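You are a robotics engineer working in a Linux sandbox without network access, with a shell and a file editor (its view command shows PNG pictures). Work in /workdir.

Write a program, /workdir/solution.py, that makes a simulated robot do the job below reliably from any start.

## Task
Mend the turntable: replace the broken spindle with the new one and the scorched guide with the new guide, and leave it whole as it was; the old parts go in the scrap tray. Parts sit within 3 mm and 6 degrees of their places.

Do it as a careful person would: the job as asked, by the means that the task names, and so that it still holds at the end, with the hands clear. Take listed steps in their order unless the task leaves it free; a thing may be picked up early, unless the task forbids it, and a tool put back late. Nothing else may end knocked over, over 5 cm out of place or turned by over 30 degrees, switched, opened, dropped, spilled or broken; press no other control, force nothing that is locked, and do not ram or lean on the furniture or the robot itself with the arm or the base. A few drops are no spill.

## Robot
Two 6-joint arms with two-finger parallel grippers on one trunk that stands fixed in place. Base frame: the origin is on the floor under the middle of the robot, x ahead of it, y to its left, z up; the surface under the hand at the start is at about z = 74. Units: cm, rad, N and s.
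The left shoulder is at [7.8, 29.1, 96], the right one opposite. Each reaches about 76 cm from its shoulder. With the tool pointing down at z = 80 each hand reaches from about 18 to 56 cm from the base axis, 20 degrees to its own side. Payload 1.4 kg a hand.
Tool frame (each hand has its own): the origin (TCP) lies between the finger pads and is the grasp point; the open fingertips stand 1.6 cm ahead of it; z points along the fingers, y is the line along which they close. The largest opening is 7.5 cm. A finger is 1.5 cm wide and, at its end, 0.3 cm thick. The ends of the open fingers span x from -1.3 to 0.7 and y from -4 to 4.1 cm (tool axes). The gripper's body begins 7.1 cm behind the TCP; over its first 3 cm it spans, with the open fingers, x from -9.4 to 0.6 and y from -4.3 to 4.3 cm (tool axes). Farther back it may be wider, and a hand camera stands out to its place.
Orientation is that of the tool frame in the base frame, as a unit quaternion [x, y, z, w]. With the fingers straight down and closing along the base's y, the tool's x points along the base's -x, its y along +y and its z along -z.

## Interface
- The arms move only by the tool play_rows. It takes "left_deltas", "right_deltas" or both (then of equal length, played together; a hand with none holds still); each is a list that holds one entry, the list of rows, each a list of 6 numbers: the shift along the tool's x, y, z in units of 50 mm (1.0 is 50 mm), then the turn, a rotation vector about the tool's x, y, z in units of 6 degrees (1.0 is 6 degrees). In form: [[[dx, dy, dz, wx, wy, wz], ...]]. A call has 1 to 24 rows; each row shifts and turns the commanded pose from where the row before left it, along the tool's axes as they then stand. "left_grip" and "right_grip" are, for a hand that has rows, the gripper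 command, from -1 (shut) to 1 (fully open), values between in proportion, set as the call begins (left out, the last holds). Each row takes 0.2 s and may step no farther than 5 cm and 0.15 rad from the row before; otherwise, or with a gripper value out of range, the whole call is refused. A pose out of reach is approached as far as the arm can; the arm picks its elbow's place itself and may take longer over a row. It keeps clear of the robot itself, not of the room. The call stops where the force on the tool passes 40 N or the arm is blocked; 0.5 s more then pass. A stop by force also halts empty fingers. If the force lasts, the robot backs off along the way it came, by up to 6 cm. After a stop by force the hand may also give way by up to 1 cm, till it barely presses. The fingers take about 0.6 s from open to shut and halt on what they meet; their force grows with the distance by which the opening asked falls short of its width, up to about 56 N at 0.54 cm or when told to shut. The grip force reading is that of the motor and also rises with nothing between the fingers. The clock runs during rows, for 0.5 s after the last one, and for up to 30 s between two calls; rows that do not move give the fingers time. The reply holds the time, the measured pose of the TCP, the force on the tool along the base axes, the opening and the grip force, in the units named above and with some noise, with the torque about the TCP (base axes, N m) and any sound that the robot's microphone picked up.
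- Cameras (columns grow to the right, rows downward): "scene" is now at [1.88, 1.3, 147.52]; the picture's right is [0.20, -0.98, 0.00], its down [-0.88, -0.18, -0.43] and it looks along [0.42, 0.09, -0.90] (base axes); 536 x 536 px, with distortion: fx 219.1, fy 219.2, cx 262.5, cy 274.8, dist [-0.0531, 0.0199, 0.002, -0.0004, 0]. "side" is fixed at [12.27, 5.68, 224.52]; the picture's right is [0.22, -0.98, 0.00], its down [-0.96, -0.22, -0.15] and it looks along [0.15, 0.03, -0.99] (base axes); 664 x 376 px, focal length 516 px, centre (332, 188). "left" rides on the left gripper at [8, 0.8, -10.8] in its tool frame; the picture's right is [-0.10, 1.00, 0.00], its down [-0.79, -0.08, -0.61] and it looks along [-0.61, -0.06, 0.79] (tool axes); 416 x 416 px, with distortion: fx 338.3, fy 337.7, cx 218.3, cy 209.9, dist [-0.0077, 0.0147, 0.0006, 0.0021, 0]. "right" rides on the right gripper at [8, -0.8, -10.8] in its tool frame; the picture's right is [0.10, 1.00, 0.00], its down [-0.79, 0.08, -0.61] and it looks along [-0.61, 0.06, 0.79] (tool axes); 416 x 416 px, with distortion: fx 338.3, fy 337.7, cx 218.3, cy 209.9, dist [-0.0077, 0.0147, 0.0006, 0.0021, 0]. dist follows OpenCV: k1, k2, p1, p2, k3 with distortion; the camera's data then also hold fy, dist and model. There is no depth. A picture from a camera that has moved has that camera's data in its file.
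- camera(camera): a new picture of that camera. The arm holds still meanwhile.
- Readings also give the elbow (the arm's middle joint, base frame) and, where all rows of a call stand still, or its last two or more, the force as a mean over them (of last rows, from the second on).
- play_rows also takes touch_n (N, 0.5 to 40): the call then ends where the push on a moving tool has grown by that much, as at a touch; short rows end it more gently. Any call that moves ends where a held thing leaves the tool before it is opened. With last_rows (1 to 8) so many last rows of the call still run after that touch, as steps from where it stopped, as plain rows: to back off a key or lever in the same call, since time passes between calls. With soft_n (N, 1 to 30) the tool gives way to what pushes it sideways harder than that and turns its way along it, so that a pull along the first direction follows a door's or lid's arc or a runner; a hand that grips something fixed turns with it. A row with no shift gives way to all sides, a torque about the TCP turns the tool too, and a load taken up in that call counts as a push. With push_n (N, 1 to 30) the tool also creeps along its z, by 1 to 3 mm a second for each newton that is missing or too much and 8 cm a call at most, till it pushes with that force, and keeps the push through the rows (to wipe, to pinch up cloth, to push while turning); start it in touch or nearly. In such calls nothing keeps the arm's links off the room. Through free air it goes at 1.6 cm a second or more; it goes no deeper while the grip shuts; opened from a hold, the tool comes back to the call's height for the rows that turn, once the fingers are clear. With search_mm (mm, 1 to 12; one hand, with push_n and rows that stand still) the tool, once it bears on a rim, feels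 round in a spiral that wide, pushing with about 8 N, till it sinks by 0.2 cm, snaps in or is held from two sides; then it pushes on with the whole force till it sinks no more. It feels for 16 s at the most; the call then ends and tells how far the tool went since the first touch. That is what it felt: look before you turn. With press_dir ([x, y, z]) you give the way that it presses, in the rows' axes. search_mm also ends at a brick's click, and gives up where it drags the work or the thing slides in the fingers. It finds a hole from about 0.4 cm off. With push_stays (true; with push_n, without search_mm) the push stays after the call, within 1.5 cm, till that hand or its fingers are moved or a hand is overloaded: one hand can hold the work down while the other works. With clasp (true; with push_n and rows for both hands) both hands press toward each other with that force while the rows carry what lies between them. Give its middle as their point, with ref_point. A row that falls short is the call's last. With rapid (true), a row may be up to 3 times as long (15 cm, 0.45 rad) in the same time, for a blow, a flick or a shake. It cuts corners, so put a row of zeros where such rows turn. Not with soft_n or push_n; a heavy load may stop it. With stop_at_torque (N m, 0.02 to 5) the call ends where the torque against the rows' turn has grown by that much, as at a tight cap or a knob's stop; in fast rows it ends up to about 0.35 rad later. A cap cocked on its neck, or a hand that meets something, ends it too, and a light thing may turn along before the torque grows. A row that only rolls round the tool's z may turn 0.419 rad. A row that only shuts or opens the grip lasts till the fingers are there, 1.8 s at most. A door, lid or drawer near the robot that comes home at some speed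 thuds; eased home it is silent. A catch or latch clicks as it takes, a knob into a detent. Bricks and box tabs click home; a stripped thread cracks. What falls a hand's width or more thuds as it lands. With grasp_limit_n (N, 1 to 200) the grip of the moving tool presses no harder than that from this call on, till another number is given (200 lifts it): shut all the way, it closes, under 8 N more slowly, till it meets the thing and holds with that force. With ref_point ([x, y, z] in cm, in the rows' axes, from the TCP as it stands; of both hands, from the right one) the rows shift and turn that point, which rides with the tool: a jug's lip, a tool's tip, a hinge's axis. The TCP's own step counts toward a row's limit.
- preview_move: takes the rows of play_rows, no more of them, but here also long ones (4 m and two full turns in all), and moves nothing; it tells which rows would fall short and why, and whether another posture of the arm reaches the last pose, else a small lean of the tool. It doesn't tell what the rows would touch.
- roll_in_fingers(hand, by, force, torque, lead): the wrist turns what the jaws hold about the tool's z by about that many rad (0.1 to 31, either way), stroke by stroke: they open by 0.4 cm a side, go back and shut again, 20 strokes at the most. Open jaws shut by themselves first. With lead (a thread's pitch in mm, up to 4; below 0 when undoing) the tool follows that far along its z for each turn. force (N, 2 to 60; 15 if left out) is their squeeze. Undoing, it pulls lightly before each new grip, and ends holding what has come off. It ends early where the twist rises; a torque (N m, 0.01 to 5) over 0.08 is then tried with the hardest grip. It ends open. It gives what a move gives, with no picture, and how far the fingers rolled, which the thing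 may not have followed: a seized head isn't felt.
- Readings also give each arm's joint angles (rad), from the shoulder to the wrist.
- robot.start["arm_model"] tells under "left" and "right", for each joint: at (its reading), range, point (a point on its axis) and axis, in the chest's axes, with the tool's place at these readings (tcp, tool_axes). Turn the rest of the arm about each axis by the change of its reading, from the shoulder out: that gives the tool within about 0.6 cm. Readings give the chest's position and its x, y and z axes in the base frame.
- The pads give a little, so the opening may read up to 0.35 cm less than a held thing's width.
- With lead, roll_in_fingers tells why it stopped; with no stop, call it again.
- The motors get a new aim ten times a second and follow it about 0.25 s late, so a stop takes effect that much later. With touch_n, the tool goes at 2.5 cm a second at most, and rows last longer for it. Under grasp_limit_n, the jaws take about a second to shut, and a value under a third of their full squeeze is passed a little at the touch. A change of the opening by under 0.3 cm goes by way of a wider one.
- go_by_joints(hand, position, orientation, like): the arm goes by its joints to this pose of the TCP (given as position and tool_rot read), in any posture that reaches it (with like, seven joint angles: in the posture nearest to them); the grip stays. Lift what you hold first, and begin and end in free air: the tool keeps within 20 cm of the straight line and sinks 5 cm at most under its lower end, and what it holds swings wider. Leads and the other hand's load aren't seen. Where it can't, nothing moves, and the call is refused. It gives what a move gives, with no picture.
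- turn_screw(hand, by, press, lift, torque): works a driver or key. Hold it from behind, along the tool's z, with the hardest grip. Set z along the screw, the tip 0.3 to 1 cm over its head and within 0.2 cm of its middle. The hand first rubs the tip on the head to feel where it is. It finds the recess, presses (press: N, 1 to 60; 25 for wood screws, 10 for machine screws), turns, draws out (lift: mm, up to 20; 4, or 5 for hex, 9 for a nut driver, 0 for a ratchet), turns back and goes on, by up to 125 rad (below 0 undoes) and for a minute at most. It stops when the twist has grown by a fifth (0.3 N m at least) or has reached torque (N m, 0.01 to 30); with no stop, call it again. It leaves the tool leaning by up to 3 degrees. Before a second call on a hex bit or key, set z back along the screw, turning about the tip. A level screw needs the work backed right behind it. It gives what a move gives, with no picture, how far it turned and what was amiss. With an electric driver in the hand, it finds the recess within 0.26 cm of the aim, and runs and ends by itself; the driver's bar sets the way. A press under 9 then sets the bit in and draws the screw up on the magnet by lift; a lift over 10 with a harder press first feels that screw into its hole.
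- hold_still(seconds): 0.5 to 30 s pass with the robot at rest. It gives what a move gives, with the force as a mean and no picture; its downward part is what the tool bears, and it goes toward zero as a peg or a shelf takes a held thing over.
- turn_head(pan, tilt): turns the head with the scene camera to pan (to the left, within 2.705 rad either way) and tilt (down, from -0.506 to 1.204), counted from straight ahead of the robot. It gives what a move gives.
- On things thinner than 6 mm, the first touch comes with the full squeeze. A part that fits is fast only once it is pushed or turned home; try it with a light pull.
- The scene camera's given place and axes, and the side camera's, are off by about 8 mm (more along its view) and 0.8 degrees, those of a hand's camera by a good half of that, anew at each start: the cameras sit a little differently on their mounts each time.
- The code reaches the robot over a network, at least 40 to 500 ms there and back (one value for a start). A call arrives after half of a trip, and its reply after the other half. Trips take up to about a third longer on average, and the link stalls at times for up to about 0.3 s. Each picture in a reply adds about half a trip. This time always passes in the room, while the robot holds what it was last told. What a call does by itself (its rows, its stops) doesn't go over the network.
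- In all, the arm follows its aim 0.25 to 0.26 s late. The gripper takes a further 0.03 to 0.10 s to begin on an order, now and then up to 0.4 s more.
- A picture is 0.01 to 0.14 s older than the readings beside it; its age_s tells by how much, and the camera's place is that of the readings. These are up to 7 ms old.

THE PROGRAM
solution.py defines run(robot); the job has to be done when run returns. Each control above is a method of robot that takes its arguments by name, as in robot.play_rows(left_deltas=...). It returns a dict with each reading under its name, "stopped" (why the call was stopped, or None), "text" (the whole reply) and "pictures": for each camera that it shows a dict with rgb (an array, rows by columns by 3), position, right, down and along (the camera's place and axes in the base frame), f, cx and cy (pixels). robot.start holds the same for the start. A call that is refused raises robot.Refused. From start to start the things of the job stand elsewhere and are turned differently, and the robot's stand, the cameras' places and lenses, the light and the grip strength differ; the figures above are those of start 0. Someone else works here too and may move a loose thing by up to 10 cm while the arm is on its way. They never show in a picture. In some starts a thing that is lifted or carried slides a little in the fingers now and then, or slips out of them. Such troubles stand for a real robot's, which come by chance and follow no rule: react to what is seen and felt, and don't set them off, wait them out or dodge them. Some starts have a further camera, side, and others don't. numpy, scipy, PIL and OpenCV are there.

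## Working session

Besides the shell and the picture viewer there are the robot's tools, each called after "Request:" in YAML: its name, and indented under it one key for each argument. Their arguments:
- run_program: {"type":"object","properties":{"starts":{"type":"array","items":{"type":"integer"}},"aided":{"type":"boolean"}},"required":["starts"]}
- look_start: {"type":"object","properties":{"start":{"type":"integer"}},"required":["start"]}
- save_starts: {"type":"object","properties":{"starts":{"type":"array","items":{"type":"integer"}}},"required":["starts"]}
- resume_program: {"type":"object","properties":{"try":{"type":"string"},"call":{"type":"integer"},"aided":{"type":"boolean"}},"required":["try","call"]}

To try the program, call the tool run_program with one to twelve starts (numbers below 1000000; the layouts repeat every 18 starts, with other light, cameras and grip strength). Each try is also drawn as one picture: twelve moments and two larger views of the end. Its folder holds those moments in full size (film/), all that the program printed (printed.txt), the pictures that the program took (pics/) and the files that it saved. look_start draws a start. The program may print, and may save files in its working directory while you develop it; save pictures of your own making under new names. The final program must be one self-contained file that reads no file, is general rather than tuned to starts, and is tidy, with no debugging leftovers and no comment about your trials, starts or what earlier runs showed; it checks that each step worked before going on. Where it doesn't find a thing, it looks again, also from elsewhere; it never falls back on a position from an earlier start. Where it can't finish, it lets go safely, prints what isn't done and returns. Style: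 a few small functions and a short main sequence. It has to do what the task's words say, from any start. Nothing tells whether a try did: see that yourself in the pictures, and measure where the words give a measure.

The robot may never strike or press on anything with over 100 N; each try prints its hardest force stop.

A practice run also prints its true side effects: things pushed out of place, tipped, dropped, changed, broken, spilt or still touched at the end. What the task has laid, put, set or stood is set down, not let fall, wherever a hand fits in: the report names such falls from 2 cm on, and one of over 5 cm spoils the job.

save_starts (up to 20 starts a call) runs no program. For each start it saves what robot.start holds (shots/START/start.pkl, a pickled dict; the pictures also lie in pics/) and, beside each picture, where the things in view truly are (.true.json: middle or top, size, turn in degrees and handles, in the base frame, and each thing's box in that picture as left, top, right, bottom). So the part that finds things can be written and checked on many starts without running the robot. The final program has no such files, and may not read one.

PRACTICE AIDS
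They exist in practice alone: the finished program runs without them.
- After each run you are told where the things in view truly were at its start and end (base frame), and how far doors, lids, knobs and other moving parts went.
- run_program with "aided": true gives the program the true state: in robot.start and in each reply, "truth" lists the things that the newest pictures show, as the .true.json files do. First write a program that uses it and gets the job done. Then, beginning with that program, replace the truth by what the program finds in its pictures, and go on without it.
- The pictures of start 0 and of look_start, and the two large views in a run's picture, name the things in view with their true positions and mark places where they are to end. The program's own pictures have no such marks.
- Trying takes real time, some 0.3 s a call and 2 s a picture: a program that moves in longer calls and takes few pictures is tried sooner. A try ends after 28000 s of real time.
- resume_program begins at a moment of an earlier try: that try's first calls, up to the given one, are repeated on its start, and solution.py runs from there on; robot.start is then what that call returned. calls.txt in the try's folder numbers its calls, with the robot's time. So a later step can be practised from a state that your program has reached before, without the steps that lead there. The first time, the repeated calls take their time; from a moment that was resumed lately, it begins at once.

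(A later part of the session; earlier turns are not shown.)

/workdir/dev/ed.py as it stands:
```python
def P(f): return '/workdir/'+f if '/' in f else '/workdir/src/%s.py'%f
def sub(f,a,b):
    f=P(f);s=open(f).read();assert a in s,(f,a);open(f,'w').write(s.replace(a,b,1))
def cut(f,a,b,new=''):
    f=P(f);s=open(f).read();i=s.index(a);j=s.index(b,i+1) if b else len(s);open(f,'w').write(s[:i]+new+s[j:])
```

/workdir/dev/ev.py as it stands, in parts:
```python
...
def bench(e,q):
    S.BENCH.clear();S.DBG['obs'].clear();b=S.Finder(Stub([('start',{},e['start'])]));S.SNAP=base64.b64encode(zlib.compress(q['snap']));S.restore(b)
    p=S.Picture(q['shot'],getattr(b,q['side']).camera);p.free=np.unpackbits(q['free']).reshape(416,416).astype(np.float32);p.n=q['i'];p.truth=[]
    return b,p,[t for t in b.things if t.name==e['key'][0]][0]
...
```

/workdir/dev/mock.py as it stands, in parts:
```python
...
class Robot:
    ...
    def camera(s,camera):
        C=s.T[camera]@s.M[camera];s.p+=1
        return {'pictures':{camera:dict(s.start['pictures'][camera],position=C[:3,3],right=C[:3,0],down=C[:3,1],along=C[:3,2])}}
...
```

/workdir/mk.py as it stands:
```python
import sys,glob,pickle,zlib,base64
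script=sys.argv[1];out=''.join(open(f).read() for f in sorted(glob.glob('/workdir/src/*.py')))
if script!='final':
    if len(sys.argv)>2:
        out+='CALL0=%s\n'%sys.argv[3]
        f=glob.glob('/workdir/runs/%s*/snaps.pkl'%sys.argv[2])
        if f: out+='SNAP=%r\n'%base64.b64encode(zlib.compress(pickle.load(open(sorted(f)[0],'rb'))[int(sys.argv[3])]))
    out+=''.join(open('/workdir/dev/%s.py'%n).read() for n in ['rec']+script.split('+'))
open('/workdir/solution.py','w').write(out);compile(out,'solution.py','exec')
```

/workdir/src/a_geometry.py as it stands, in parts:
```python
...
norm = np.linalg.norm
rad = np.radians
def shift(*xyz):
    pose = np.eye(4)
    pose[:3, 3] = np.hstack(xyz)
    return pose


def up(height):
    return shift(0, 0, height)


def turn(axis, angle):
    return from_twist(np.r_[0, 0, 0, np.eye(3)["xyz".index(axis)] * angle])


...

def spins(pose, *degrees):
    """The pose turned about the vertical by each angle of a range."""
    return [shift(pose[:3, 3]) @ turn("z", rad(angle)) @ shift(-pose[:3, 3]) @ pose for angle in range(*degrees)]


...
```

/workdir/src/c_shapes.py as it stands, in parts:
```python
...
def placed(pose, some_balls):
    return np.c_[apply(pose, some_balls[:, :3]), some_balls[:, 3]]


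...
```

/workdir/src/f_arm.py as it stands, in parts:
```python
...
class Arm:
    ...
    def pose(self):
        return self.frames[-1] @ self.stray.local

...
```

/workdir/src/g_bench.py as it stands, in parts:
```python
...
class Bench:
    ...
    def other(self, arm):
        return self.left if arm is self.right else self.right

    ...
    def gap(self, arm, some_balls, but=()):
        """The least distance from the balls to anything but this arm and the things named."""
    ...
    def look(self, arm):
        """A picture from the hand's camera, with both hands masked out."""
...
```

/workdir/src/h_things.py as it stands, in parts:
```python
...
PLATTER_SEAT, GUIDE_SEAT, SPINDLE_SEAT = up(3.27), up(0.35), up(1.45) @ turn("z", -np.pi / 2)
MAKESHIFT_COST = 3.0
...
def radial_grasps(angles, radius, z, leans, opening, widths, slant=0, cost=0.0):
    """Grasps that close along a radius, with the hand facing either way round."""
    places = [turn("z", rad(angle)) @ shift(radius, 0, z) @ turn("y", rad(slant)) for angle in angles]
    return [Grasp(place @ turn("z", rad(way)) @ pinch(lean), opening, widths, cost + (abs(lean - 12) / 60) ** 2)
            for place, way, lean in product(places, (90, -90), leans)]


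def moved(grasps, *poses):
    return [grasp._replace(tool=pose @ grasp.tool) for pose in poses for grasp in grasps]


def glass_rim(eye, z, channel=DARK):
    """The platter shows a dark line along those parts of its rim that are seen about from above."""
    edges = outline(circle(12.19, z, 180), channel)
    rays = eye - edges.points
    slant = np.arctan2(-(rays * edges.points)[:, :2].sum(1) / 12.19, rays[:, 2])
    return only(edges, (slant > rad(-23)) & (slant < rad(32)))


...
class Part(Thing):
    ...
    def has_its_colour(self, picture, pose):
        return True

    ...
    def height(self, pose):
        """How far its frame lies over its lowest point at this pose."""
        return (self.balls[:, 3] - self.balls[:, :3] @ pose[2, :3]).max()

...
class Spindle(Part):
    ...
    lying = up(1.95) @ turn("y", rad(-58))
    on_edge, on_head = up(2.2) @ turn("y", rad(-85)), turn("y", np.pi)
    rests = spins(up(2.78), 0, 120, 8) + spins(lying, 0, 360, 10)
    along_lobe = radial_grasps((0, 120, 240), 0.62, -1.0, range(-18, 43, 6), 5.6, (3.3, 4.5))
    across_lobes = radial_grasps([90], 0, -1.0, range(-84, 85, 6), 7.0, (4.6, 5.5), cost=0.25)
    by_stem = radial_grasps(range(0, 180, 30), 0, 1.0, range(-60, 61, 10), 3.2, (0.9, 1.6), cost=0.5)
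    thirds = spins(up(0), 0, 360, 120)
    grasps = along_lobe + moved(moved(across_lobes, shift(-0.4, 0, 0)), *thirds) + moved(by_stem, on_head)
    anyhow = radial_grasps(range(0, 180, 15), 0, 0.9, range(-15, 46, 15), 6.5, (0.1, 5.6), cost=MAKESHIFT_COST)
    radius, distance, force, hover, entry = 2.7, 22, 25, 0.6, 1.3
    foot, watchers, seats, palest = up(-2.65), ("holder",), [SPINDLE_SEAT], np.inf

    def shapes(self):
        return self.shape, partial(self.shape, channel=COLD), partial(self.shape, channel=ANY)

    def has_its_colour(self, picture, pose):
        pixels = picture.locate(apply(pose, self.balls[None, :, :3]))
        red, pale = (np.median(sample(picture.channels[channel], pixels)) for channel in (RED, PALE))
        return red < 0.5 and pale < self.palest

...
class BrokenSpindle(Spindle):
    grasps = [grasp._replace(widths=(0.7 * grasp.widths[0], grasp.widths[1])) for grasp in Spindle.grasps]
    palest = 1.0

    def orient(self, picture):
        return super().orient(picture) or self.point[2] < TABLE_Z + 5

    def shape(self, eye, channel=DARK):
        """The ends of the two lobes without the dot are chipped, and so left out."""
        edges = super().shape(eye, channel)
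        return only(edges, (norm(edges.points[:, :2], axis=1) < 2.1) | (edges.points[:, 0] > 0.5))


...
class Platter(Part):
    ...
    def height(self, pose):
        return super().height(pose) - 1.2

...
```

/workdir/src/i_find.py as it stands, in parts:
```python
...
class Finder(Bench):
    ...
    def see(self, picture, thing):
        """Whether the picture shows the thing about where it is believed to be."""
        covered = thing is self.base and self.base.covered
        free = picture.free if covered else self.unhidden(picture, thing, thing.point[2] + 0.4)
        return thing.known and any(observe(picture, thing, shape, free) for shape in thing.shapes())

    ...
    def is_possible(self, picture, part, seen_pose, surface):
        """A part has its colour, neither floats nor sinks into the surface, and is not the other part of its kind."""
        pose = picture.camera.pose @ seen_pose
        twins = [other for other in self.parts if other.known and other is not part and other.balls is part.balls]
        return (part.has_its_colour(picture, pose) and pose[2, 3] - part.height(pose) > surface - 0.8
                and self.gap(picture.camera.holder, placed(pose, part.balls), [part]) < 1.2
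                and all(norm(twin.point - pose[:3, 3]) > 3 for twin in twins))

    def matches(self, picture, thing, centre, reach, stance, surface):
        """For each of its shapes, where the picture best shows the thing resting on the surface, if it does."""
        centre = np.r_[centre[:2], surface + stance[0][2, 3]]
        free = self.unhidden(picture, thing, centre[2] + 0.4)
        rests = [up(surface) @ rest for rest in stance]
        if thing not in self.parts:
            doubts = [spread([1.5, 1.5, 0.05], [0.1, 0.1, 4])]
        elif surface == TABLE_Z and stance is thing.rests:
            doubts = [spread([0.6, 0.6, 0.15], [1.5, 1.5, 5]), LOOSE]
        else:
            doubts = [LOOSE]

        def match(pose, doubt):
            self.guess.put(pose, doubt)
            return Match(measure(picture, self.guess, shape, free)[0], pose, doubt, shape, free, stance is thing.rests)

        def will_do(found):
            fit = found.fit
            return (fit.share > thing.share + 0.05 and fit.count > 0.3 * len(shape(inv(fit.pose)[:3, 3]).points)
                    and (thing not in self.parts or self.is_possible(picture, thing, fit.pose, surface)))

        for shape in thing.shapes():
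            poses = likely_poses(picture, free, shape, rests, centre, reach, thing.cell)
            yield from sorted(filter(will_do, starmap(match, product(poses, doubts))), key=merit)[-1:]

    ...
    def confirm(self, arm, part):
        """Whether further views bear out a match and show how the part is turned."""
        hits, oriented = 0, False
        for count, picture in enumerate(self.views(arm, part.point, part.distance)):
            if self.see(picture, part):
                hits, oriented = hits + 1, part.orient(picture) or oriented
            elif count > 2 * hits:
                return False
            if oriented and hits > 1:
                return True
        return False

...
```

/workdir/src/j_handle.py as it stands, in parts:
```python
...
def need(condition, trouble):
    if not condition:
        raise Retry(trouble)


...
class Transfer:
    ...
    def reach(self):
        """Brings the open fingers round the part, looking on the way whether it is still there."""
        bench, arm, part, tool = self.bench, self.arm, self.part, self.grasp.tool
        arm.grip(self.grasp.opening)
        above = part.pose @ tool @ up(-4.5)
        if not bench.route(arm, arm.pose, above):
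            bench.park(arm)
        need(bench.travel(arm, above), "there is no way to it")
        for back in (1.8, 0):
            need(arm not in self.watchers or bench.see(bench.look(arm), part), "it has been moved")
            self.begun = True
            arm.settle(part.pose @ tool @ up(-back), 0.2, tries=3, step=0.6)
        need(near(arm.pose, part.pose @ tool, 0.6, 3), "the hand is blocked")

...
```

Request:
run_program:
  starts: [310002,310004,310007,310010,310011]
  aided: true

```text
start 310002: the program ran to its end; ended at 589 s after 247 calls; force stops 0; side effects: none; picture: runs/091_start310002/film.png
truly, at the start (base frame, cm): new guide middle [44.3, 31.7, 74.7], turned -80.0 degrees; glass platter middle [43.0, -2.0, 81.1], turned -90.0 degrees; new spindle middle [24.8, -23.4, 75.4], turned 97.0 degrees; scrap top [49.5, -34.0, 74.4], turned -90.0 degrees; drilled block middle [31.5, -27.0, 74.8], turned -90.0 degrees; first new guide wheel middle [45.7, 23.8, 74.7], turned to 0.0 degrees (shut 0.0, open 360.0); scrap tray middle [49.5, -34.0, 75.5], turned -90.0 degrees
truly, at the end (base frame, cm): new guide middle [44.3, 31.7, 74.7], turned -80.0 degrees; glass platter middle [40.0, 53.2, 75.2], turned -59.0 degrees; new spindle middle [43.0, -2.2, 79.0], turned -89.0 degrees; broken spindle middle [51.6, -33.5, 75.8], turned -91.0 degrees; scorched guide middle [43.0, -2.0, 79.2], turned -40.0 degrees; scrap top [49.5, -33.7, 74.4], turned -90.0 degrees; drilled block middle [31.5, -27.0, 74.8], turned -90.0 degrees; scrap tray middle [49.5, -33.7, 75.5], turned -90.0 degrees; second new guide wheel middle [50.4, 36.9, 74.7], turned to -0.0 degrees (shut 0.0, open 360.0); third scorched guide wheel middle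 [35.5, -4.8, 79.2], turned to -2.7 degrees (shut 0.0, open 360.0)
truly, parts that move: first new guide wheel turns from 0 (shut) to 360 (open) degrees: 0 at the start, 0 to 0 on the way, 0 at the end; third new guide wheel turns from 0 (shut) to 360 (open) degrees: -0 at the start, -0 to -0 on the way, -0 at the end; second new guide wheel turns from 0 (shut) to 360 (open) degrees: -0 at the start, -0 to -0 on the way, -0 at the end; third scorched guide wheel turns from 0 (shut) to 360 (open) degrees: -2.7 at the start, -2.7 to -2.7 on the way, -2.7 at the end; first scorched guide wheel turns from 0 (shut) to 360 (open) degrees: 1.9 at the start, 1.9 to 1.9 on the way, 1.9 at the end; second scorched guide wheel turns from 0 (shut) to 360 (open) degrees: 1.9 at the start, 1.9 to 1.9 on the way, 1.9 at the end
broken spindle: it is not between the fingers; trying again
broken spindle: it is not between the fingers; trying again
new spindle: it is not between the fingers; trying again
spindle replaced True True

start 310004: the program ran to its end; ended at 623 s after 260 calls; force stops 0; side effects: none; picture: runs/091_start310004/film.png
truly, at the start (base frame, cm): new guide middle [44.6, 26.1, 74.7], turned -39.0 degrees; glass platter middle [38.0, -7.0, 81.1], turned -90.0 degrees; new spindle middle [25.4, -26.6, 75.4], turned -170.0 degrees; scrap top [44.5, -39.0, 74.4], turned -90.0 degrees; drilled block middle [26.5, -32.0, 74.8], turned -90.0 degrees; third new guide wheel middle [37.2, 23.2, 74.7], turned to -0.0 degrees (shut 0.0, open 360.0); scrap tray middle [44.5, -39.0, 75.5], turned -90.0 degrees; first new guide wheel middle [50.8, 21.0, 74.7], turned to 0.0 degrees (shut 0.0, open 360.0)
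truly, at the end (base frame, cm): new guide middle [44.6, 26.1, 74.7], turned -39.0 degrees; glass platter middle [37.0, 46.8, 75.2], turned -70.0 degrees; new spindle middle [38.0, -7.2, 79.0], turned -89.0 degrees; broken spindle middle [42.4, -38.8, 75.9], turned -145.0 degrees; scorched guide middle [37.9, -7.1, 79.2], turned -40.0 degrees; scrap top [44.1, -39.2, 74.4], turned -89.0 degrees; drilled block middle [26.5, -32.0, 74.8], turned -90.0 degrees; second new guide wheel middle [45.9, 34.0, 74.7], turned to -0.0 degrees (shut 0.0, open 360.0); scrap tray middle [44.1, -39.2, 75.5], turned -89.0 degrees; third scorched guide wheel middle [30.4, -9.8, 79.2], turned to -0.2 degrees (shut 0.0, open 360.0)
truly, parts that move: third new guide wheel turns from 0 (shut) to 360 (open) degrees: -0 at the start, -0 to -0 on the way, -0 at the end; first new guide wheel turns from 0 (shut) to 360 (open) degrees: 0 at the start, 0 to 0 on the way, 0 at the end; second new guide wheel turns from 0 (shut) to 360 (open) degrees: -0 at the start, -0 to -0 on the way, -0 at the end; third scorched guide wheel turns from 0 (shut) to 360 (open) degrees: -0.2 at the start, -0.2 to -0.2 on the way, -0.2 at the end; second scorched guide wheel turns from 0 (shut) to 360 (open) degrees: -7.1 at the start, -7.1 to -7.1 on the way, -7.1 at the end; first scorched guide wheel turns from 0 (shut) to 360 (open) degrees: 4.9 at the start, 4.9 to 4.9 on the way, 4.9 at the end
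broken spindle: it is not between the fingers; trying again
new spindle: it is not between the fingers; trying again
new spindle: there is no way to it; trying again
spindle replaced True True

start 310007: the program ran to its end; ended at 409 s after 200 calls; force stops 0; side effects: none; picture: runs/091_start310007/film.png
truly, at the start (base frame, cm): new guide middle [34.9, 40.6, 74.7], turned -69.0 degrees; glass platter middle [43.0, 8.0, 81.1], turned -90.0 degrees; new spindle middle [30.0, -24.4, 75.4], turned 149.0 degrees; scrap top [49.5, -24.0, 74.4], turned -90.0 degrees; drilled block middle [33.0, -22.6, 74.8], turned -101.0 degrees; first new guide wheel middle [37.8, 33.2, 74.7], turned to 0.0 degrees (shut 0.0, open 360.0); scrap tray middle [49.5, -24.0, 75.5], turned -90.0 degrees
truly, at the end (base frame, cm): new guide middle [34.9, 40.6, 74.7], turned -69.0 degrees; glass platter middle [42.9, 60.9, 75.2], turned -60.0 degrees; new spindle middle [43.0, 7.8, 79.0], turned -90.0 degrees; broken spindle middle [53.7, -24.7, 75.9], turned -9.0 degrees; scorched guide middle [42.9, 8.0, 79.2], turned -40.0 degrees; scrap top [49.6, -24.6, 74.4], turned -89.0 degrees; drilled block middle [33.1, -22.5, 74.8], turned -101.0 degrees; scrap tray middle [49.6, -24.6, 75.5], turned -89.0 degrees; second scorched guide wheel middle [44.3, 15.9, 79.2], turned to -9.4 degrees (shut 0.0, open 360.0); first scorched guide wheel middle [49.0, 2.8, 79.2], turned to 3.3 degrees (shut 0.0, open 360.0); third scorched guide wheel middle [35.3, 5.3, 79.2], turned to 2.7 degrees (shut 0.0, open 360.0)
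truly, parts that move: first new guide wheel turns from 0 (shut) to 360 (open) degrees: 0 at the start, 0 to 0 on the way, 0 at the end; third new guide wheel turns from 0 (shut) to 360 (open) degrees: -0 at the start, -0 to -0 on the way, -0 at the end; second new guide wheel turns from 0 (shut) to 360 (open) degrees: -0 at the start, -0 to -0 on the way, -0 at the end; third scorched guide wheel turns from 0 (shut) to 360 (open) degrees: 2.7 at the start, 2.7 to 2.7 on the way, 2.7 at the end; second scorched guide wheel turns from 0 (shut) to 360 (open) degrees: -9.4 at the start, -9.4 to -9.4 on the way, -9.4 at the end; first scorched guide wheel turns from 0 (shut) to 360 (open) degrees: 3.3 at the start, 3.3 to 3.3 on the way, 3.3 at the end
broken spindle: it is not between the fingers; trying again
new spindle: it is not between the fingers; trying again
spindle replaced True True

start 310010: the program ran to its end; ended at 938 s after 397 calls; force stops 0; side effects: none; picture: runs/091_start310010/film.png
truly, at the start (base frame, cm): new guide middle [41.1, 33.1, 74.7], turned -84.0 degrees; glass platter middle [43.0, 3.0, 81.1], turned -90.0 degrees; new spindle middle [29.4, -15.5, 75.4], turned 115.0 degrees; scrap top [49.5, -29.0, 74.4], turned -90.0 degrees; first new guide wheel middle [41.9, 25.2, 74.7], turned to -0.0 degrees (shut 0.0, open 360.0); drilled block middle [31.5, -22.0, 74.8], turned -90.0 degrees; third new guide wheel middle [33.8, 36.4, 74.7], turned to -0.0 degrees (shut 0.0, open 360.0); second new guide wheel middle [47.6, 37.8, 74.7], turned to -0.0 degrees (shut 0.0, open 360.0); scrap tray middle [49.5, -29.0, 75.5], turned -90.0 degrees
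truly, at the end (base frame, cm): new guide middle [41.1, 33.1, 74.7], turned -84.0 degrees; glass platter middle [42.6, 55.2, 75.2], turned -88.0 degrees; new spindle middle [39.7, -14.6, 75.2], turned 125.0 degrees; broken spindle middle [43.3, 2.8, 79.0], turned -89.0 degrees; scorched guide middle [43.1, 3.0, 79.2], turned -41.0 degrees; scrap top [49.9, -29.5, 74.4], turned -91.0 degrees; second new guide wheel middle [47.6, 37.8, 74.7], turned to -0.0 degrees (shut 0.0, open 360.0); drilled block middle [31.5, -22.0, 74.8], turned -90.0 degrees; scrap tray middle [49.9, -29.5, 75.5], turned -91.0 degrees; first scorched guide wheel middle [49.1, -2.2, 79.2], turned to 2.4 degrees (shut 0.0, open 360.0); third scorched guide wheel middle [35.5, 0.4, 79.2], turned to -9.4 degrees (shut 0.0, open 360.0)
truly, parts that move: first new guide wheel turns from 0 (shut) to 360 (open) degrees: -0 at the start, -0 to -0 on the way, -0 at the end; third new guide wheel turns from 0 (shut) to 360 (open) degrees: -0 at the start, -0 to -0 on the way, -0 at the end; second new guide wheel turns from 0 (shut) to 360 (open) degrees: -0 at the start, -0 to -0 on the way, -0 at the end; third scorched guide wheel turns from 0 (shut) to 360 (open) degrees: -9.4 at the start, -9.4 to -9.4 on the way, -9.4 at the end; first scorched guide wheel turns from 0 (shut) to 360 (open) degrees: 2.4 at the start, 2.4 to 2.4 on the way, 2.4 at the end; second scorched guide wheel turns from 0 (shut) to 360 (open) degrees: 22.1 at the start, 22.1 to 22.1 on the way, 22.1 at the end
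broken spindle: it is not between the fingers; trying again
new spindle: it is not between the fingers; trying again
new spindle: it has been moved; trying again
new spindle: the hand is blocked; trying again
spindle replaced True True

start 310011: the program ran to its end; ended at 423 s after 186 calls; force stops 0; side effects: none; picture: runs/091_start310011/film.png
truly, at the start (base frame, cm): new guide middle [50.5, 33.9, 74.7], turned -65.0 degrees; glass platter middle [48.0, 3.0, 81.1], turned -90.0 degrees; new spindle middle [36.1, -31.6, 75.4], turned 5.0 degrees; scrap top [54.5, -29.0, 74.4], turned -90.0 degrees; drilled block middle [36.5, -22.0, 74.8], turned -90.0 degrees; third new guide wheel middle [42.6, 34.6, 74.7], turned to -0.0 degrees (shut 0.0, open 360.0); scrap tray middle [54.5, -29.0, 75.5], turned -90.0 degrees; second new guide wheel middle [55.2, 40.4, 74.7], turned to -0.0 degrees (shut 0.0, open 360.0)
truly, at the end (base frame, cm): new guide middle [50.5, 33.9, 74.7], turned -65.0 degrees; glass platter middle [48.3, 55.7, 75.2], turned -88.0 degrees; new spindle middle [36.1, -31.6, 75.4], turned 5.0 degrees; broken spindle middle [50.0, -14.4, 76.5], turned 118.0 degrees; scorched guide middle [48.1, 3.0, 79.2], turned -40.0 degrees; scrap top [54.5, -29.0, 74.4], turned -90.0 degrees; scrap tray middle [54.5, -29.0, 75.5], turned -90.0 degrees; drilled block middle [36.5, -22.0, 74.8], turned -90.0 degrees; second new guide wheel middle [55.2, 40.4, 74.7], turned to -0.0 degrees (shut 0.0, open 360.0); first scorched guide wheel middle [54.2, -2.2, 79.2], turned to -0.5 degrees (shut 0.0, open 360.0); third scorched guide wheel middle [40.5, 0.3, 79.2], turned to -1.6 degrees (shut 0.0, open 360.0)
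truly, parts that move: third new guide wheel turns from 0 (shut) to 360 (open) degrees: -0 at the start, -0 to -0 on the way, -0 at the end; second new guide wheel turns from 0 (shut) to 360 (open) degrees: -0 at the start, -0 to -0 on the way, -0 at the end; first new guide wheel turns from 0 (shut) to 360 (open) degrees: -0 at the start, -0 to -0 on the way, -0 at the end; third scorched guide wheel turns from 0 (shut) to 360 (open) degrees: -1.6 at the start, -1.6 to -1.6 on the way, -1.6 at the end; first scorched guide wheel turns from 0 (shut) to 360 (open) degrees: -0.5 at the start, -0.5 to -0.5 on the way, -0.5 at the end; second scorched guide wheel turns from 0 (shut) to 360 (open) degrees: 4.7 at the start, 4.7 to 4.7 on the way, 4.7 at the end
broken spindle: it is not between the fingers; trying again
broken spindle: it has been moved; trying again
broken spindle: it has been moved; trying again
broken spindle: it has been moved; trying again
broken spindle: it has been moved; trying again
broken spindle: it has been moved; trying again
EXC GiveUp('no hand can take the broken spindle')
```

```bash
cd /workdir; f(){ grep -v '^#' | grep -v ' NO ' | grep -v 'scrap tray' | sed -e 's/spindle//; s/  */ /g' | cut -c1-150; }; sed -n '/DEVDROP broken/,$p' runs/091_start310010/dbg.txt | f | awk '/DEVDROP new/{n=1} n||/PLAN/{print} !n{l=$0} /DEVDROP new/{print l}' | head -48; grep "broken spindle OK" runs/091_start310010/dbg.txt | tail -1; echo; sed -n '/DEVDROP/,/Traceback/p' runs/091_start310011/dbg.txt | f | head -30
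```

```text
>> PLAN 123 broken right open 6.5 slant 83 [ 4.06 -16.72 -2.65] yaw -100.8 tilt 54.7 TRUE [47.1, -14.9, 75.5] 54 -> [ 7. -32. -3.] 55
>> PLAN 143 new right open 5.6 slant 90 [-13.64 -18.71 -2.16] yaw 115.1 tilt 0.3 TRUE [29.4, -15.5, 75.4] 0 -> [-0. 0. 1.] 0
>> DEVDROP new [ -4.3 -17.54 3.6 ]
 pic 155 r new OK 0.86/61 chi 1 [ 29.53 -15.34 79.82] yaw 112.8 tilt 0.8 TRUE [29.3, -15.6, 78.4] 113.0 2
>> new : it is not between the fingers; trying again
 pic 164 r new OK 0.76/65 chi 3 [ 40.81 -13.43 76.17] yaw -125.7 tilt 56.0 TRUE [39.7, -14.6, 75.2] 125.0 56
 pic 167 r new OK 0.69/62 chi 1 [ 40.78 -13.47 76.25] yaw -125.8 tilt 55.7 TRUE [39.7, -14.6, 75.2] 125.0 56
 pic 170 r new OK 0.75/60 chi 2 [ 40.86 -13.49 76.19] yaw -125.9 tilt 55.5 TRUE [39.7, -14.6, 75.2] 125.0 56
 pic 173 r new OK 0.78/63 chi 0 [ 40.86 -13.49 76.2 ] yaw -125.9 tilt 55.4 TRUE [39.7, -14.6, 75.2] 125.0 56
 pic 176 r new OK 0.75/67 chi 0 [ 40.86 -13.49 76.19] yaw -125.9 tilt 55.4 TRUE [39.7, -14.6, 75.2] 125.0 56
 pic 179 r new OK 0.67/42 chi 0 [ 40.87 -13.48 76.19] yaw -125.8 tilt 55.5 TRUE [39.7, -14.6, 75.2] 125.0 56
 pic 187 r new OK* 0.82/75 chi 2 [ 40.91 -13.57 76.26] yaw -126.3 tilt 56.9 TRUE [39.7, -14.6, 75.2] 125.0 56
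 pic 189 r new OK 0.79/64 chi 1 [ 40.89 -13.61 76.35] yaw -126.3 tilt 56.6 TRUE [39.7, -14.6, 75.2] 125.0 56
 pic 192 r new OK 0.68/60 chi 1 [ 40.88 -13.65 76.38] yaw -126.2 tilt 56.3 TRUE [39.7, -14.6, 75.2] 125.0 56
 pic 195 r new OK 0.77/65 chi 2 [ 40.86 -13.53 76.27] yaw -126.0 tilt 55.8 TRUE [39.7, -14.6, 75.2] 125.0 56
 pic 198 r new OK 0.73/64 chi 0 [ 40.86 -13.52 76.27] yaw -126.1 tilt 55.7 TRUE [39.7, -14.6, 75.2] 125.0 56
 pic 201 r new OK* 0.84/53 chi 1 [ 40.89 -13.52 76.22] yaw -126.2 tilt 55.5 TRUE [39.7, -14.6, 75.2] 125.0 56
 pic 208 r new OK 0.72/61 chi 2 [ 40.82 -13.44 76.17] yaw -126.0 tilt 56.2 TRUE [39.7, -14.6, 75.2] 125.0 56
 pic 210 r new OK 0.69/59 chi 0 [ 40.81 -13.44 76.19] yaw -125.9 tilt 56.0 TRUE [39.7, -14.6, 75.2] 125.0 56
 pic 213 r new OK 0.80/59 chi 1 [ 40.84 -13.51 76.2 ] yaw -125.9 tilt 55.9 TRUE [39.7, -14.6, 75.2] 125.0 56
 pic 216 r new OK 0.79/63 chi 0 [ 40.81 -13.51 76.22] yaw -125.8 tilt 55.8 TRUE [39.7, -14.6, 75.2] 125.0 56
 pic 219 r new OK 0.77/68 chi 0 [ 40.82 -13.52 76.22] yaw -125.8 tilt 55.7 TRUE [39.7, -14.6, 75.2] 125.0 56
 pic 222 r new OK 0.65/40 chi 0 [ 40.83 -13.52 76.19] yaw -125.8 tilt 55.8 TRUE [39.7, -14.6, 75.2] 125.0 56
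 pic 230 r new OK* 0.93/86 chi 3 [ 40.95 -13.51 76.12] yaw -126.4 tilt 56.3 TRUE [39.7, -14.6, 75.2] 125.0 56
 pic 232 r new OK 0.74/59 chi 0 [ 40.92 -13.56 76.24] yaw -126.2 tilt 56.1 TRUE [39.7, -14.6, 75.2] 125.0 56
 pic 235 r new OK 0.74/52 chi 2 [ 40.9 -13.66 76.3 ] yaw -126.3 tilt 55.8 TRUE [39.7, -14.6, 75.2] 125.0 56
 pic 238 r new OK 0.77/65 chi 1 [ 40.89 -13.56 76.18] yaw -126.0 tilt 55.5 TRUE [39.7, -14.6, 75.2] 125.0 56
 pic 241 r new OK 0.70/62 chi 0 [ 40.88 -13.55 76.17] yaw -126.0 tilt 55.4 TRUE [39.7, -14.6, 75.2] 125.0 56
 pic 244 r new OK* 0.80/48 chi 0 [ 40.88 -13.55 76.16] yaw -126.1 tilt 55.4 TRUE [39.7, -14.6, 75.2] 125.0 56
 pic 252 r new OK* 0.89/82 chi 3 [ 40.98 -13.45 76.07] yaw -127.1 tilt 55.7 TRUE [39.7, -14.6, 75.2] 125.0 56
 pic 255 r new OK 0.71/65 chi 2 [ 40.88 -13.52 76.16] yaw -126.2 tilt 55.5 TRUE [39.7, -14.6, 75.2] 125.0 56
 pic 258 r new OK 0.75/55 chi 1 [ 40.9 -13.56 76.19] yaw -126.2 tilt 55.5 TRUE [39.7, -14.6, 75.2] 125.0 56
 pic 261 r new OK 0.78/64 chi 0 [ 40.88 -13.54 76.15] yaw -126.0 tilt 55.4 TRUE [39.7, -14.6, 75.2] 125.0 56
 pic 264 r new OK 0.73/64 chi 0 [ 40.89 -13.53 76.15] yaw -126.0 tilt 55.4 TRUE [39.7, -14.6, 75.2] 125.0 56
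 pic 267 r new OK 0.62/38 chi 1 [ 40.87 -13.54 76.17] yaw -126.0 tilt 55.5 TRUE [39.7, -14.6, 75.2] 125.0 56
 pic 274 r new OK 0.80/43 chi 1 [ 40.69 -13.02 76.89] yaw -126.6 tilt 56.7 TRUE [39.7, -14.6, 75.2] 125.0 56
 pic 277 r new OK 0.72/64 chi 4 [ 40.77 -13.42 76.43] yaw -125.5 tilt 55.8 TRUE [39.7, -14.6, 75.2] 125.0 56
 pic 280 r new OK 0.74/68 chi 2 [ 40.84 -13.5 76.31] yaw -125.6 tilt 55.6 TRUE [39.7, -14.6, 75.2] 125.0 56
 pic 283 r new OK 0.79/66 chi 0 [ 40.82 -13.49 76.28] yaw -125.6 tilt 55.5 TRUE [39.7, -14.6, 75.2] 125.0 56
 pic 286 r new OK 0.76/64 chi 0 [ 40.82 -13.51 76.27] yaw -125.6 tilt 55.5 TRUE [39.7, -14.6, 75.2] 125.0 56
 pic 289 r new OK* 0.91/61 chi 1 [ 40.85 -13.53 76.22] yaw -125.6 tilt 55.4 TRUE [39.7, -14.6, 75.2] 125.0 56
 pic 296 r new OK 0.85/80 chi 2 [ 41.02 -13.46 75.96] yaw -126.2 tilt 56.1 TRUE [39.7, -14.6, 75.2] 125.0 56
 pic 299 r new OK 0.73/64 chi 2 [ 40.8 -13.67 76.36] yaw -126.1 tilt 55.8 TRUE [39.7, -14.6, 75.2] 125.0 56
 pic 302 r new OK 0.73/66 chi 2 [ 40.87 -13.64 76.35] yaw -126.1 tilt 55.7 TRUE [39.7, -14.6, 75.2] 125.0 56
 pic 305 r new OK 0.75/62 chi 3 [ 40.88 -13.56 76.24] yaw -125.9 tilt 55.5 TRUE [39.7, -14.6, 75.2] 125.0 56
 pic 308 r new OK 0.76/66 chi 0 [ 40.86 -13.55 76.24] yaw -125.9 tilt 55.5 TRUE [39.7, -14.6, 75.2] 125.0 56
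 pic 311 r new OK* 0.82/50 chi 0 [ 40.86 -13.54 76.23] yaw -125.8 tilt 55.4 TRUE [39.7, -14.6, 75.2] 125.0 56
 pic 319 r new OK* 0.84/76 chi 1 [ 47.18 -29.59 80.58] yaw -122.8 tilt 58.9 TRUE [39.7, -14.6, 75.2] 125.0 56
   pic 137 r broken spindle OK 0.64/41 chi 2 [ 49.69 -28.65  76.46] yaw -118.8 tilt 51.9  TRUE [48.8, -29.6, 75.9] -119.0 58

>> DEVDROP broken [ 2.08 -17.3 3.6 ]
>> broken : it is not between the fingers; trying again
 pic 106 r broken OK* 0.70/38 chi 0 [ 48.78 -14.44 75.84] yaw 134.0 tilt 148.7 TRUE [50.0, -14.4, 76.5] 118.0 143
 pic 112 r broken OK* 0.73/43 chi 1 [ 48.84 -14.45 75.75] yaw 129.3 tilt 148.2 TRUE [50.0, -14.4, 76.5] 118.0 143
 pic 118 r broken OK* 0.62/39 chi 3 [ 48.87 -14.23 75.5 ] yaw 135.2 tilt 149.1 TRUE [50.0, -14.4, 76.5] 118.0 143
>> PLAN 121 broken right open 3.2 slant 90 [ 1.42 -16.87 -3.51] yaw 135.8 tilt 149.2 TRUE [50.0, -14.4, 76.5] 143 -> [ 7. -32. -3.] 149
>> broken : it has been moved; trying again
 pic 131 r broken OK* 0.72/43 chi 0 [ 48.84 -14.13 75.16] yaw 130.0 tilt 147.9 TRUE [50.0, -14.4, 76.5] 118.0 143
>> PLAN 134 broken right open 3.2 slant 90 [ 1.39 -16.77 -3.83] yaw 130.3 tilt 147.9 TRUE [50.0, -14.4, 76.5] 143 -> [ 7. -32. -3.] 148
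>> broken : it has been moved; trying again
 pic 144 r broken OK* 0.66/38 chi 0 [ 48.82 -14.18 75.23] yaw 133.9 tilt 148.0 TRUE [50.0, -14.4, 76.5] 118.0 143
>> PLAN 147 broken right open 3.2 slant 90 [ 1.36 -16.84 -3.76] yaw 134.0 tilt 148.0 TRUE [50.0, -14.4, 76.5] 143 -> [ 7. -32. -3.] 148
>> broken : it has been moved; trying again
 pic 157 r broken OK* 0.71/42 chi 0 [ 48.83 -14.18 75.31] yaw 133.0 tilt 148.2 TRUE [50.0, -14.4, 76.5] 118.0 143
>> PLAN 160 broken right open 3.2 slant 90 [ 1.37 -16.84 -3.68] yaw 133.2 tilt 148.2 TRUE [50.0, -14.4, 76.5] 143 -> [ 7. -32. -3.] 148
>> broken : it has been moved; trying again
 pic 170 r broken OK* 0.71/42 chi 0 [ 48.89 -14.18 75.28] yaw 128.6 tilt 148.2 TRUE [50.0, -14.4, 76.5] 118.0 143
>> PLAN 173 broken right open 3.2 slant 90 [ 1.45 -16.84 -3.71] yaw 128.8 tilt 148.2 TRUE [50.0, -14.4, 76.5] 143 -> [ 7. -32. -3.] 148
>> broken : it has been moved; trying again
 pic 183 r broken OK 0.69/24 chi 6 [ 49.3 -13.36 76.13] yaw 116.6 tilt 152.6 TRUE [50.0, -14.4, 76.5] 118.0 143
Traceback (most recent call last):
```

```bash
cd /workdir/dev; cat > e.py <<'E'
from ed import *
sub('h_things','pale < self.palest','self.paleness[0] < pale < self.paleness[1]')
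sub('h_things','seats, palest = up(-2.65), ("holder",), [SPINDLE_SEAT], np.inf','seats, paleness = up(-2.65), ("holder",), [SPINDLE_SEAT], (0.58, np.inf)')
sub('h_things','    palest = 1.0','    paleness = (0.0, 1.0)')
cut('h_things','    anyhow = ','    radius, distance, force, hover','''    anyhow = scoops(0.0) + scoops(0.8) + scoops(-0.8)
''')
sub('h_things','def glass_rim(','''def scoops(aside):
    """Wide grasps from above in all directions, whose closing lines pass the origin at this distance."""
    grasps = radial_grasps([0], 0, 0.9, range(-15, 46, 15), 6.5, (0.1, 5.6), cost=MAKESHIFT_COST + abs(aside))
    return moved(grasps, *(turn("z", rad(angle)) @ shift(0, aside, 0) for angle in range(0, 180, 15)))


def glass_rim(''')
cut('i_find','        pose = picture.camera.pose @ seen_pose','    def matches(','''        pose, camera = picture.camera.pose @ seen_pose, picture.camera
        twins = [other for other in self.parts if other.known and other is not part and other.balls is part.balls]
        return (part.has_its_colour(picture, pose) and pose[2, 3] - part.height(pose) > surface - 0.8
                and self.gap(camera.holder, placed(pose, part.balls), [part]) < 1.2
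                and all(off_line(twin.point, camera.point, pose[:3, 3]) > 3 for twin in twins))

''')
sub('a_geometry','def spins(','''def off_line(point, start, end):
    return norm(np.cross(point - start, end - start)) / norm(end - start)


def spins(''')
sub('i_find','''        """Whether further views bear out a match and show how the part is turned."""''','''        """Whether further views bear out a match; it takes more of them if none shows how the part is turned."""''')
sub('i_find','if oriented and hits > 1:','if hits > (1 if oriented else 4):')
sub('j_handle','''            need(arm not in self.watchers or bench.see(bench.look(arm), part), "it has been moved")
''','''            there = arm not in self.watchers or bench.see(bench.look(arm), part)
            need(there or len(part.failed) > 1, "it does not show where it was")
''')
E
python e.py; cd ..; python mk.py z4; grep -h ">> PLAN" runs/091_start31000[247]/dbg.txt | sed -e 's/spindle//; s/  */ /g' | cut -c1-150; grep -B4 "no way" runs/091_start310004/dbg.txt | cut -c1-150
```

```text
>> PLAN 77 broken right open 5.6 slant 90 [0.1 0.08 1.44] yaw -90.2 tilt 0.0 TRUE [43.3, -2.2, 79.0] 0 -> [ 7. -32. -2.] 0
>> PLAN 111 broken right open 6.5 slant 86 [ 2.71 -16.03 -2.54] yaw -87.4 tilt 54.3 TRUE [46.2, -19.4, 75.5] 54 -> [ 7. -32. -3.] 54
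>> PLAN 143 broken right open 7.0 slant 90 [ 3.6 -30.51 -2.49] yaw -73.2 tilt 62.9 TRUE [48.0, -31.9, 75.8] 62 -> [ 7. -32. -3.] 63
>> PLAN 172 new right open 5.6 slant 90 [-18.46 -21.35 -2.16] yaw 97.0 tilt 0.4 TRUE [24.8, -23.4, 75.4] 0 -> [0. 0. 1.] 0
>> PLAN 194 new right open 5.6 slant 90 [ -7.88 -18.14 -2.19] yaw 90.3 tilt 0.2 TRUE [35.2, -20.1, 75.4] 0 -> [-0. -0. 1.] 0
>> PLAN 80 broken right open 5.6 slant 90 [0.09 0.05 1.44] yaw -90.4 tilt 0.0 TRUE [38.3, -7.2, 79.0] 0 -> [ 7. -32. -2.] 0
>> PLAN 112 broken right open 6.5 slant 67 [ 5.58 -16.74 -2.97] yaw -115.4 tilt 55.5 TRUE [43.2, -25.0, 75.5] 56 -> [ 7. -32. -3.] 55
>> PLAN 132 new right open 5.6 slant 90 [-12.61 -19.44 -1.89] yaw -170.5 tilt 0.8 TRUE [25.4, -26.6, 75.4] 0 -> [ 0. -0. 1.] 0
>> PLAN 165 new right open 6.5 slant 58 [ -6.75 -17.93 -2.53] yaw -145.7 tilt 56.4 TRUE [32.4, -25.6, 75.2] 56 -> [-12. -34. -3.] 56
>> PLAN 179 new right open 7.0 slant 90 [-12.08 -33.13 -2.78] yaw -86.1 tilt 58.3 TRUE [27.5, -39.4, 75.2] 57 -> [0. 0. 1.] 0
>> PLAN 189 new right open 7.0 slant 90 [-11.96 -33.31 -2.89] yaw -86.6 tilt 59.4 TRUE [27.5, -39.4, 75.2] 57 -> [-12. -34. -2.] 0
>> PLAN 214 new right open 5.6 slant 90 [-11.93 -33.83 -2.25] yaw -89.7 tilt 2.0 TRUE [26.5, -41.0, 75.4] 0 -> [0. 0. 1.] 0
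>> PLAN 77 broken right open 5.6 slant 90 [0.1 0.06 1.45] yaw -90.1 tilt 0.0 TRUE [43.3, 7.8, 79.0] 0 -> [ 7. -32. -2.] 0
>> PLAN 109 broken right open 6.5 slant 44 [ 0.89 -17.25 -2.81] yaw -33.5 tilt 55.1 TRUE [45.1, -9.5, 75.6] 55 -> [ 7. -32. -3.] 55
>> PLAN 130 new right open 5.6 slant 90 [-12.63 -32.53 -2.22] yaw 148.1 tilt 0.3 TRUE [30.0, -24.4, 75.4] 0 -> [0. 0. 1.] 0
>> PLAN 158 new left open 7.0 slant 90 [ -7.05 -18.01 -2.21] yaw 148.5 tilt 0.3 TRUE [35.7, -10.0, 75.4] 0 -> [0. 0. 1.] 0
#177 t446 r to [ 28.3 -41.   83. ] err [-0.16  0.08 -0.07] [-0.   0.4 -0.1] trim 4 Fz -0.1 w 6.46   
   pic 179 r new spindle OK 1.00/100 chi 9 [ 26.22 -40.83  76.21] yaw -85.6 tilt 58.3  TRUE [27.5, -39.4, 75.2] -73.0 57
>> PLAN 179 new spindle right open 7.0 slant 90 [-12.08 -33.13  -2.78] yaw -86.1 tilt 58.3 TRUE [27.5, -39.4, 75.2] 57 -> [0. 0. 1.] 0
#182 t456 r to [ 23.4 -42.8  79.7] err [0.02 0.1  2.21] [-0.1 -0.   0.4] trim 0 Fz 2.3 w 6.96  STOP None 
>> new spindle: there is no way to it; trying again
```

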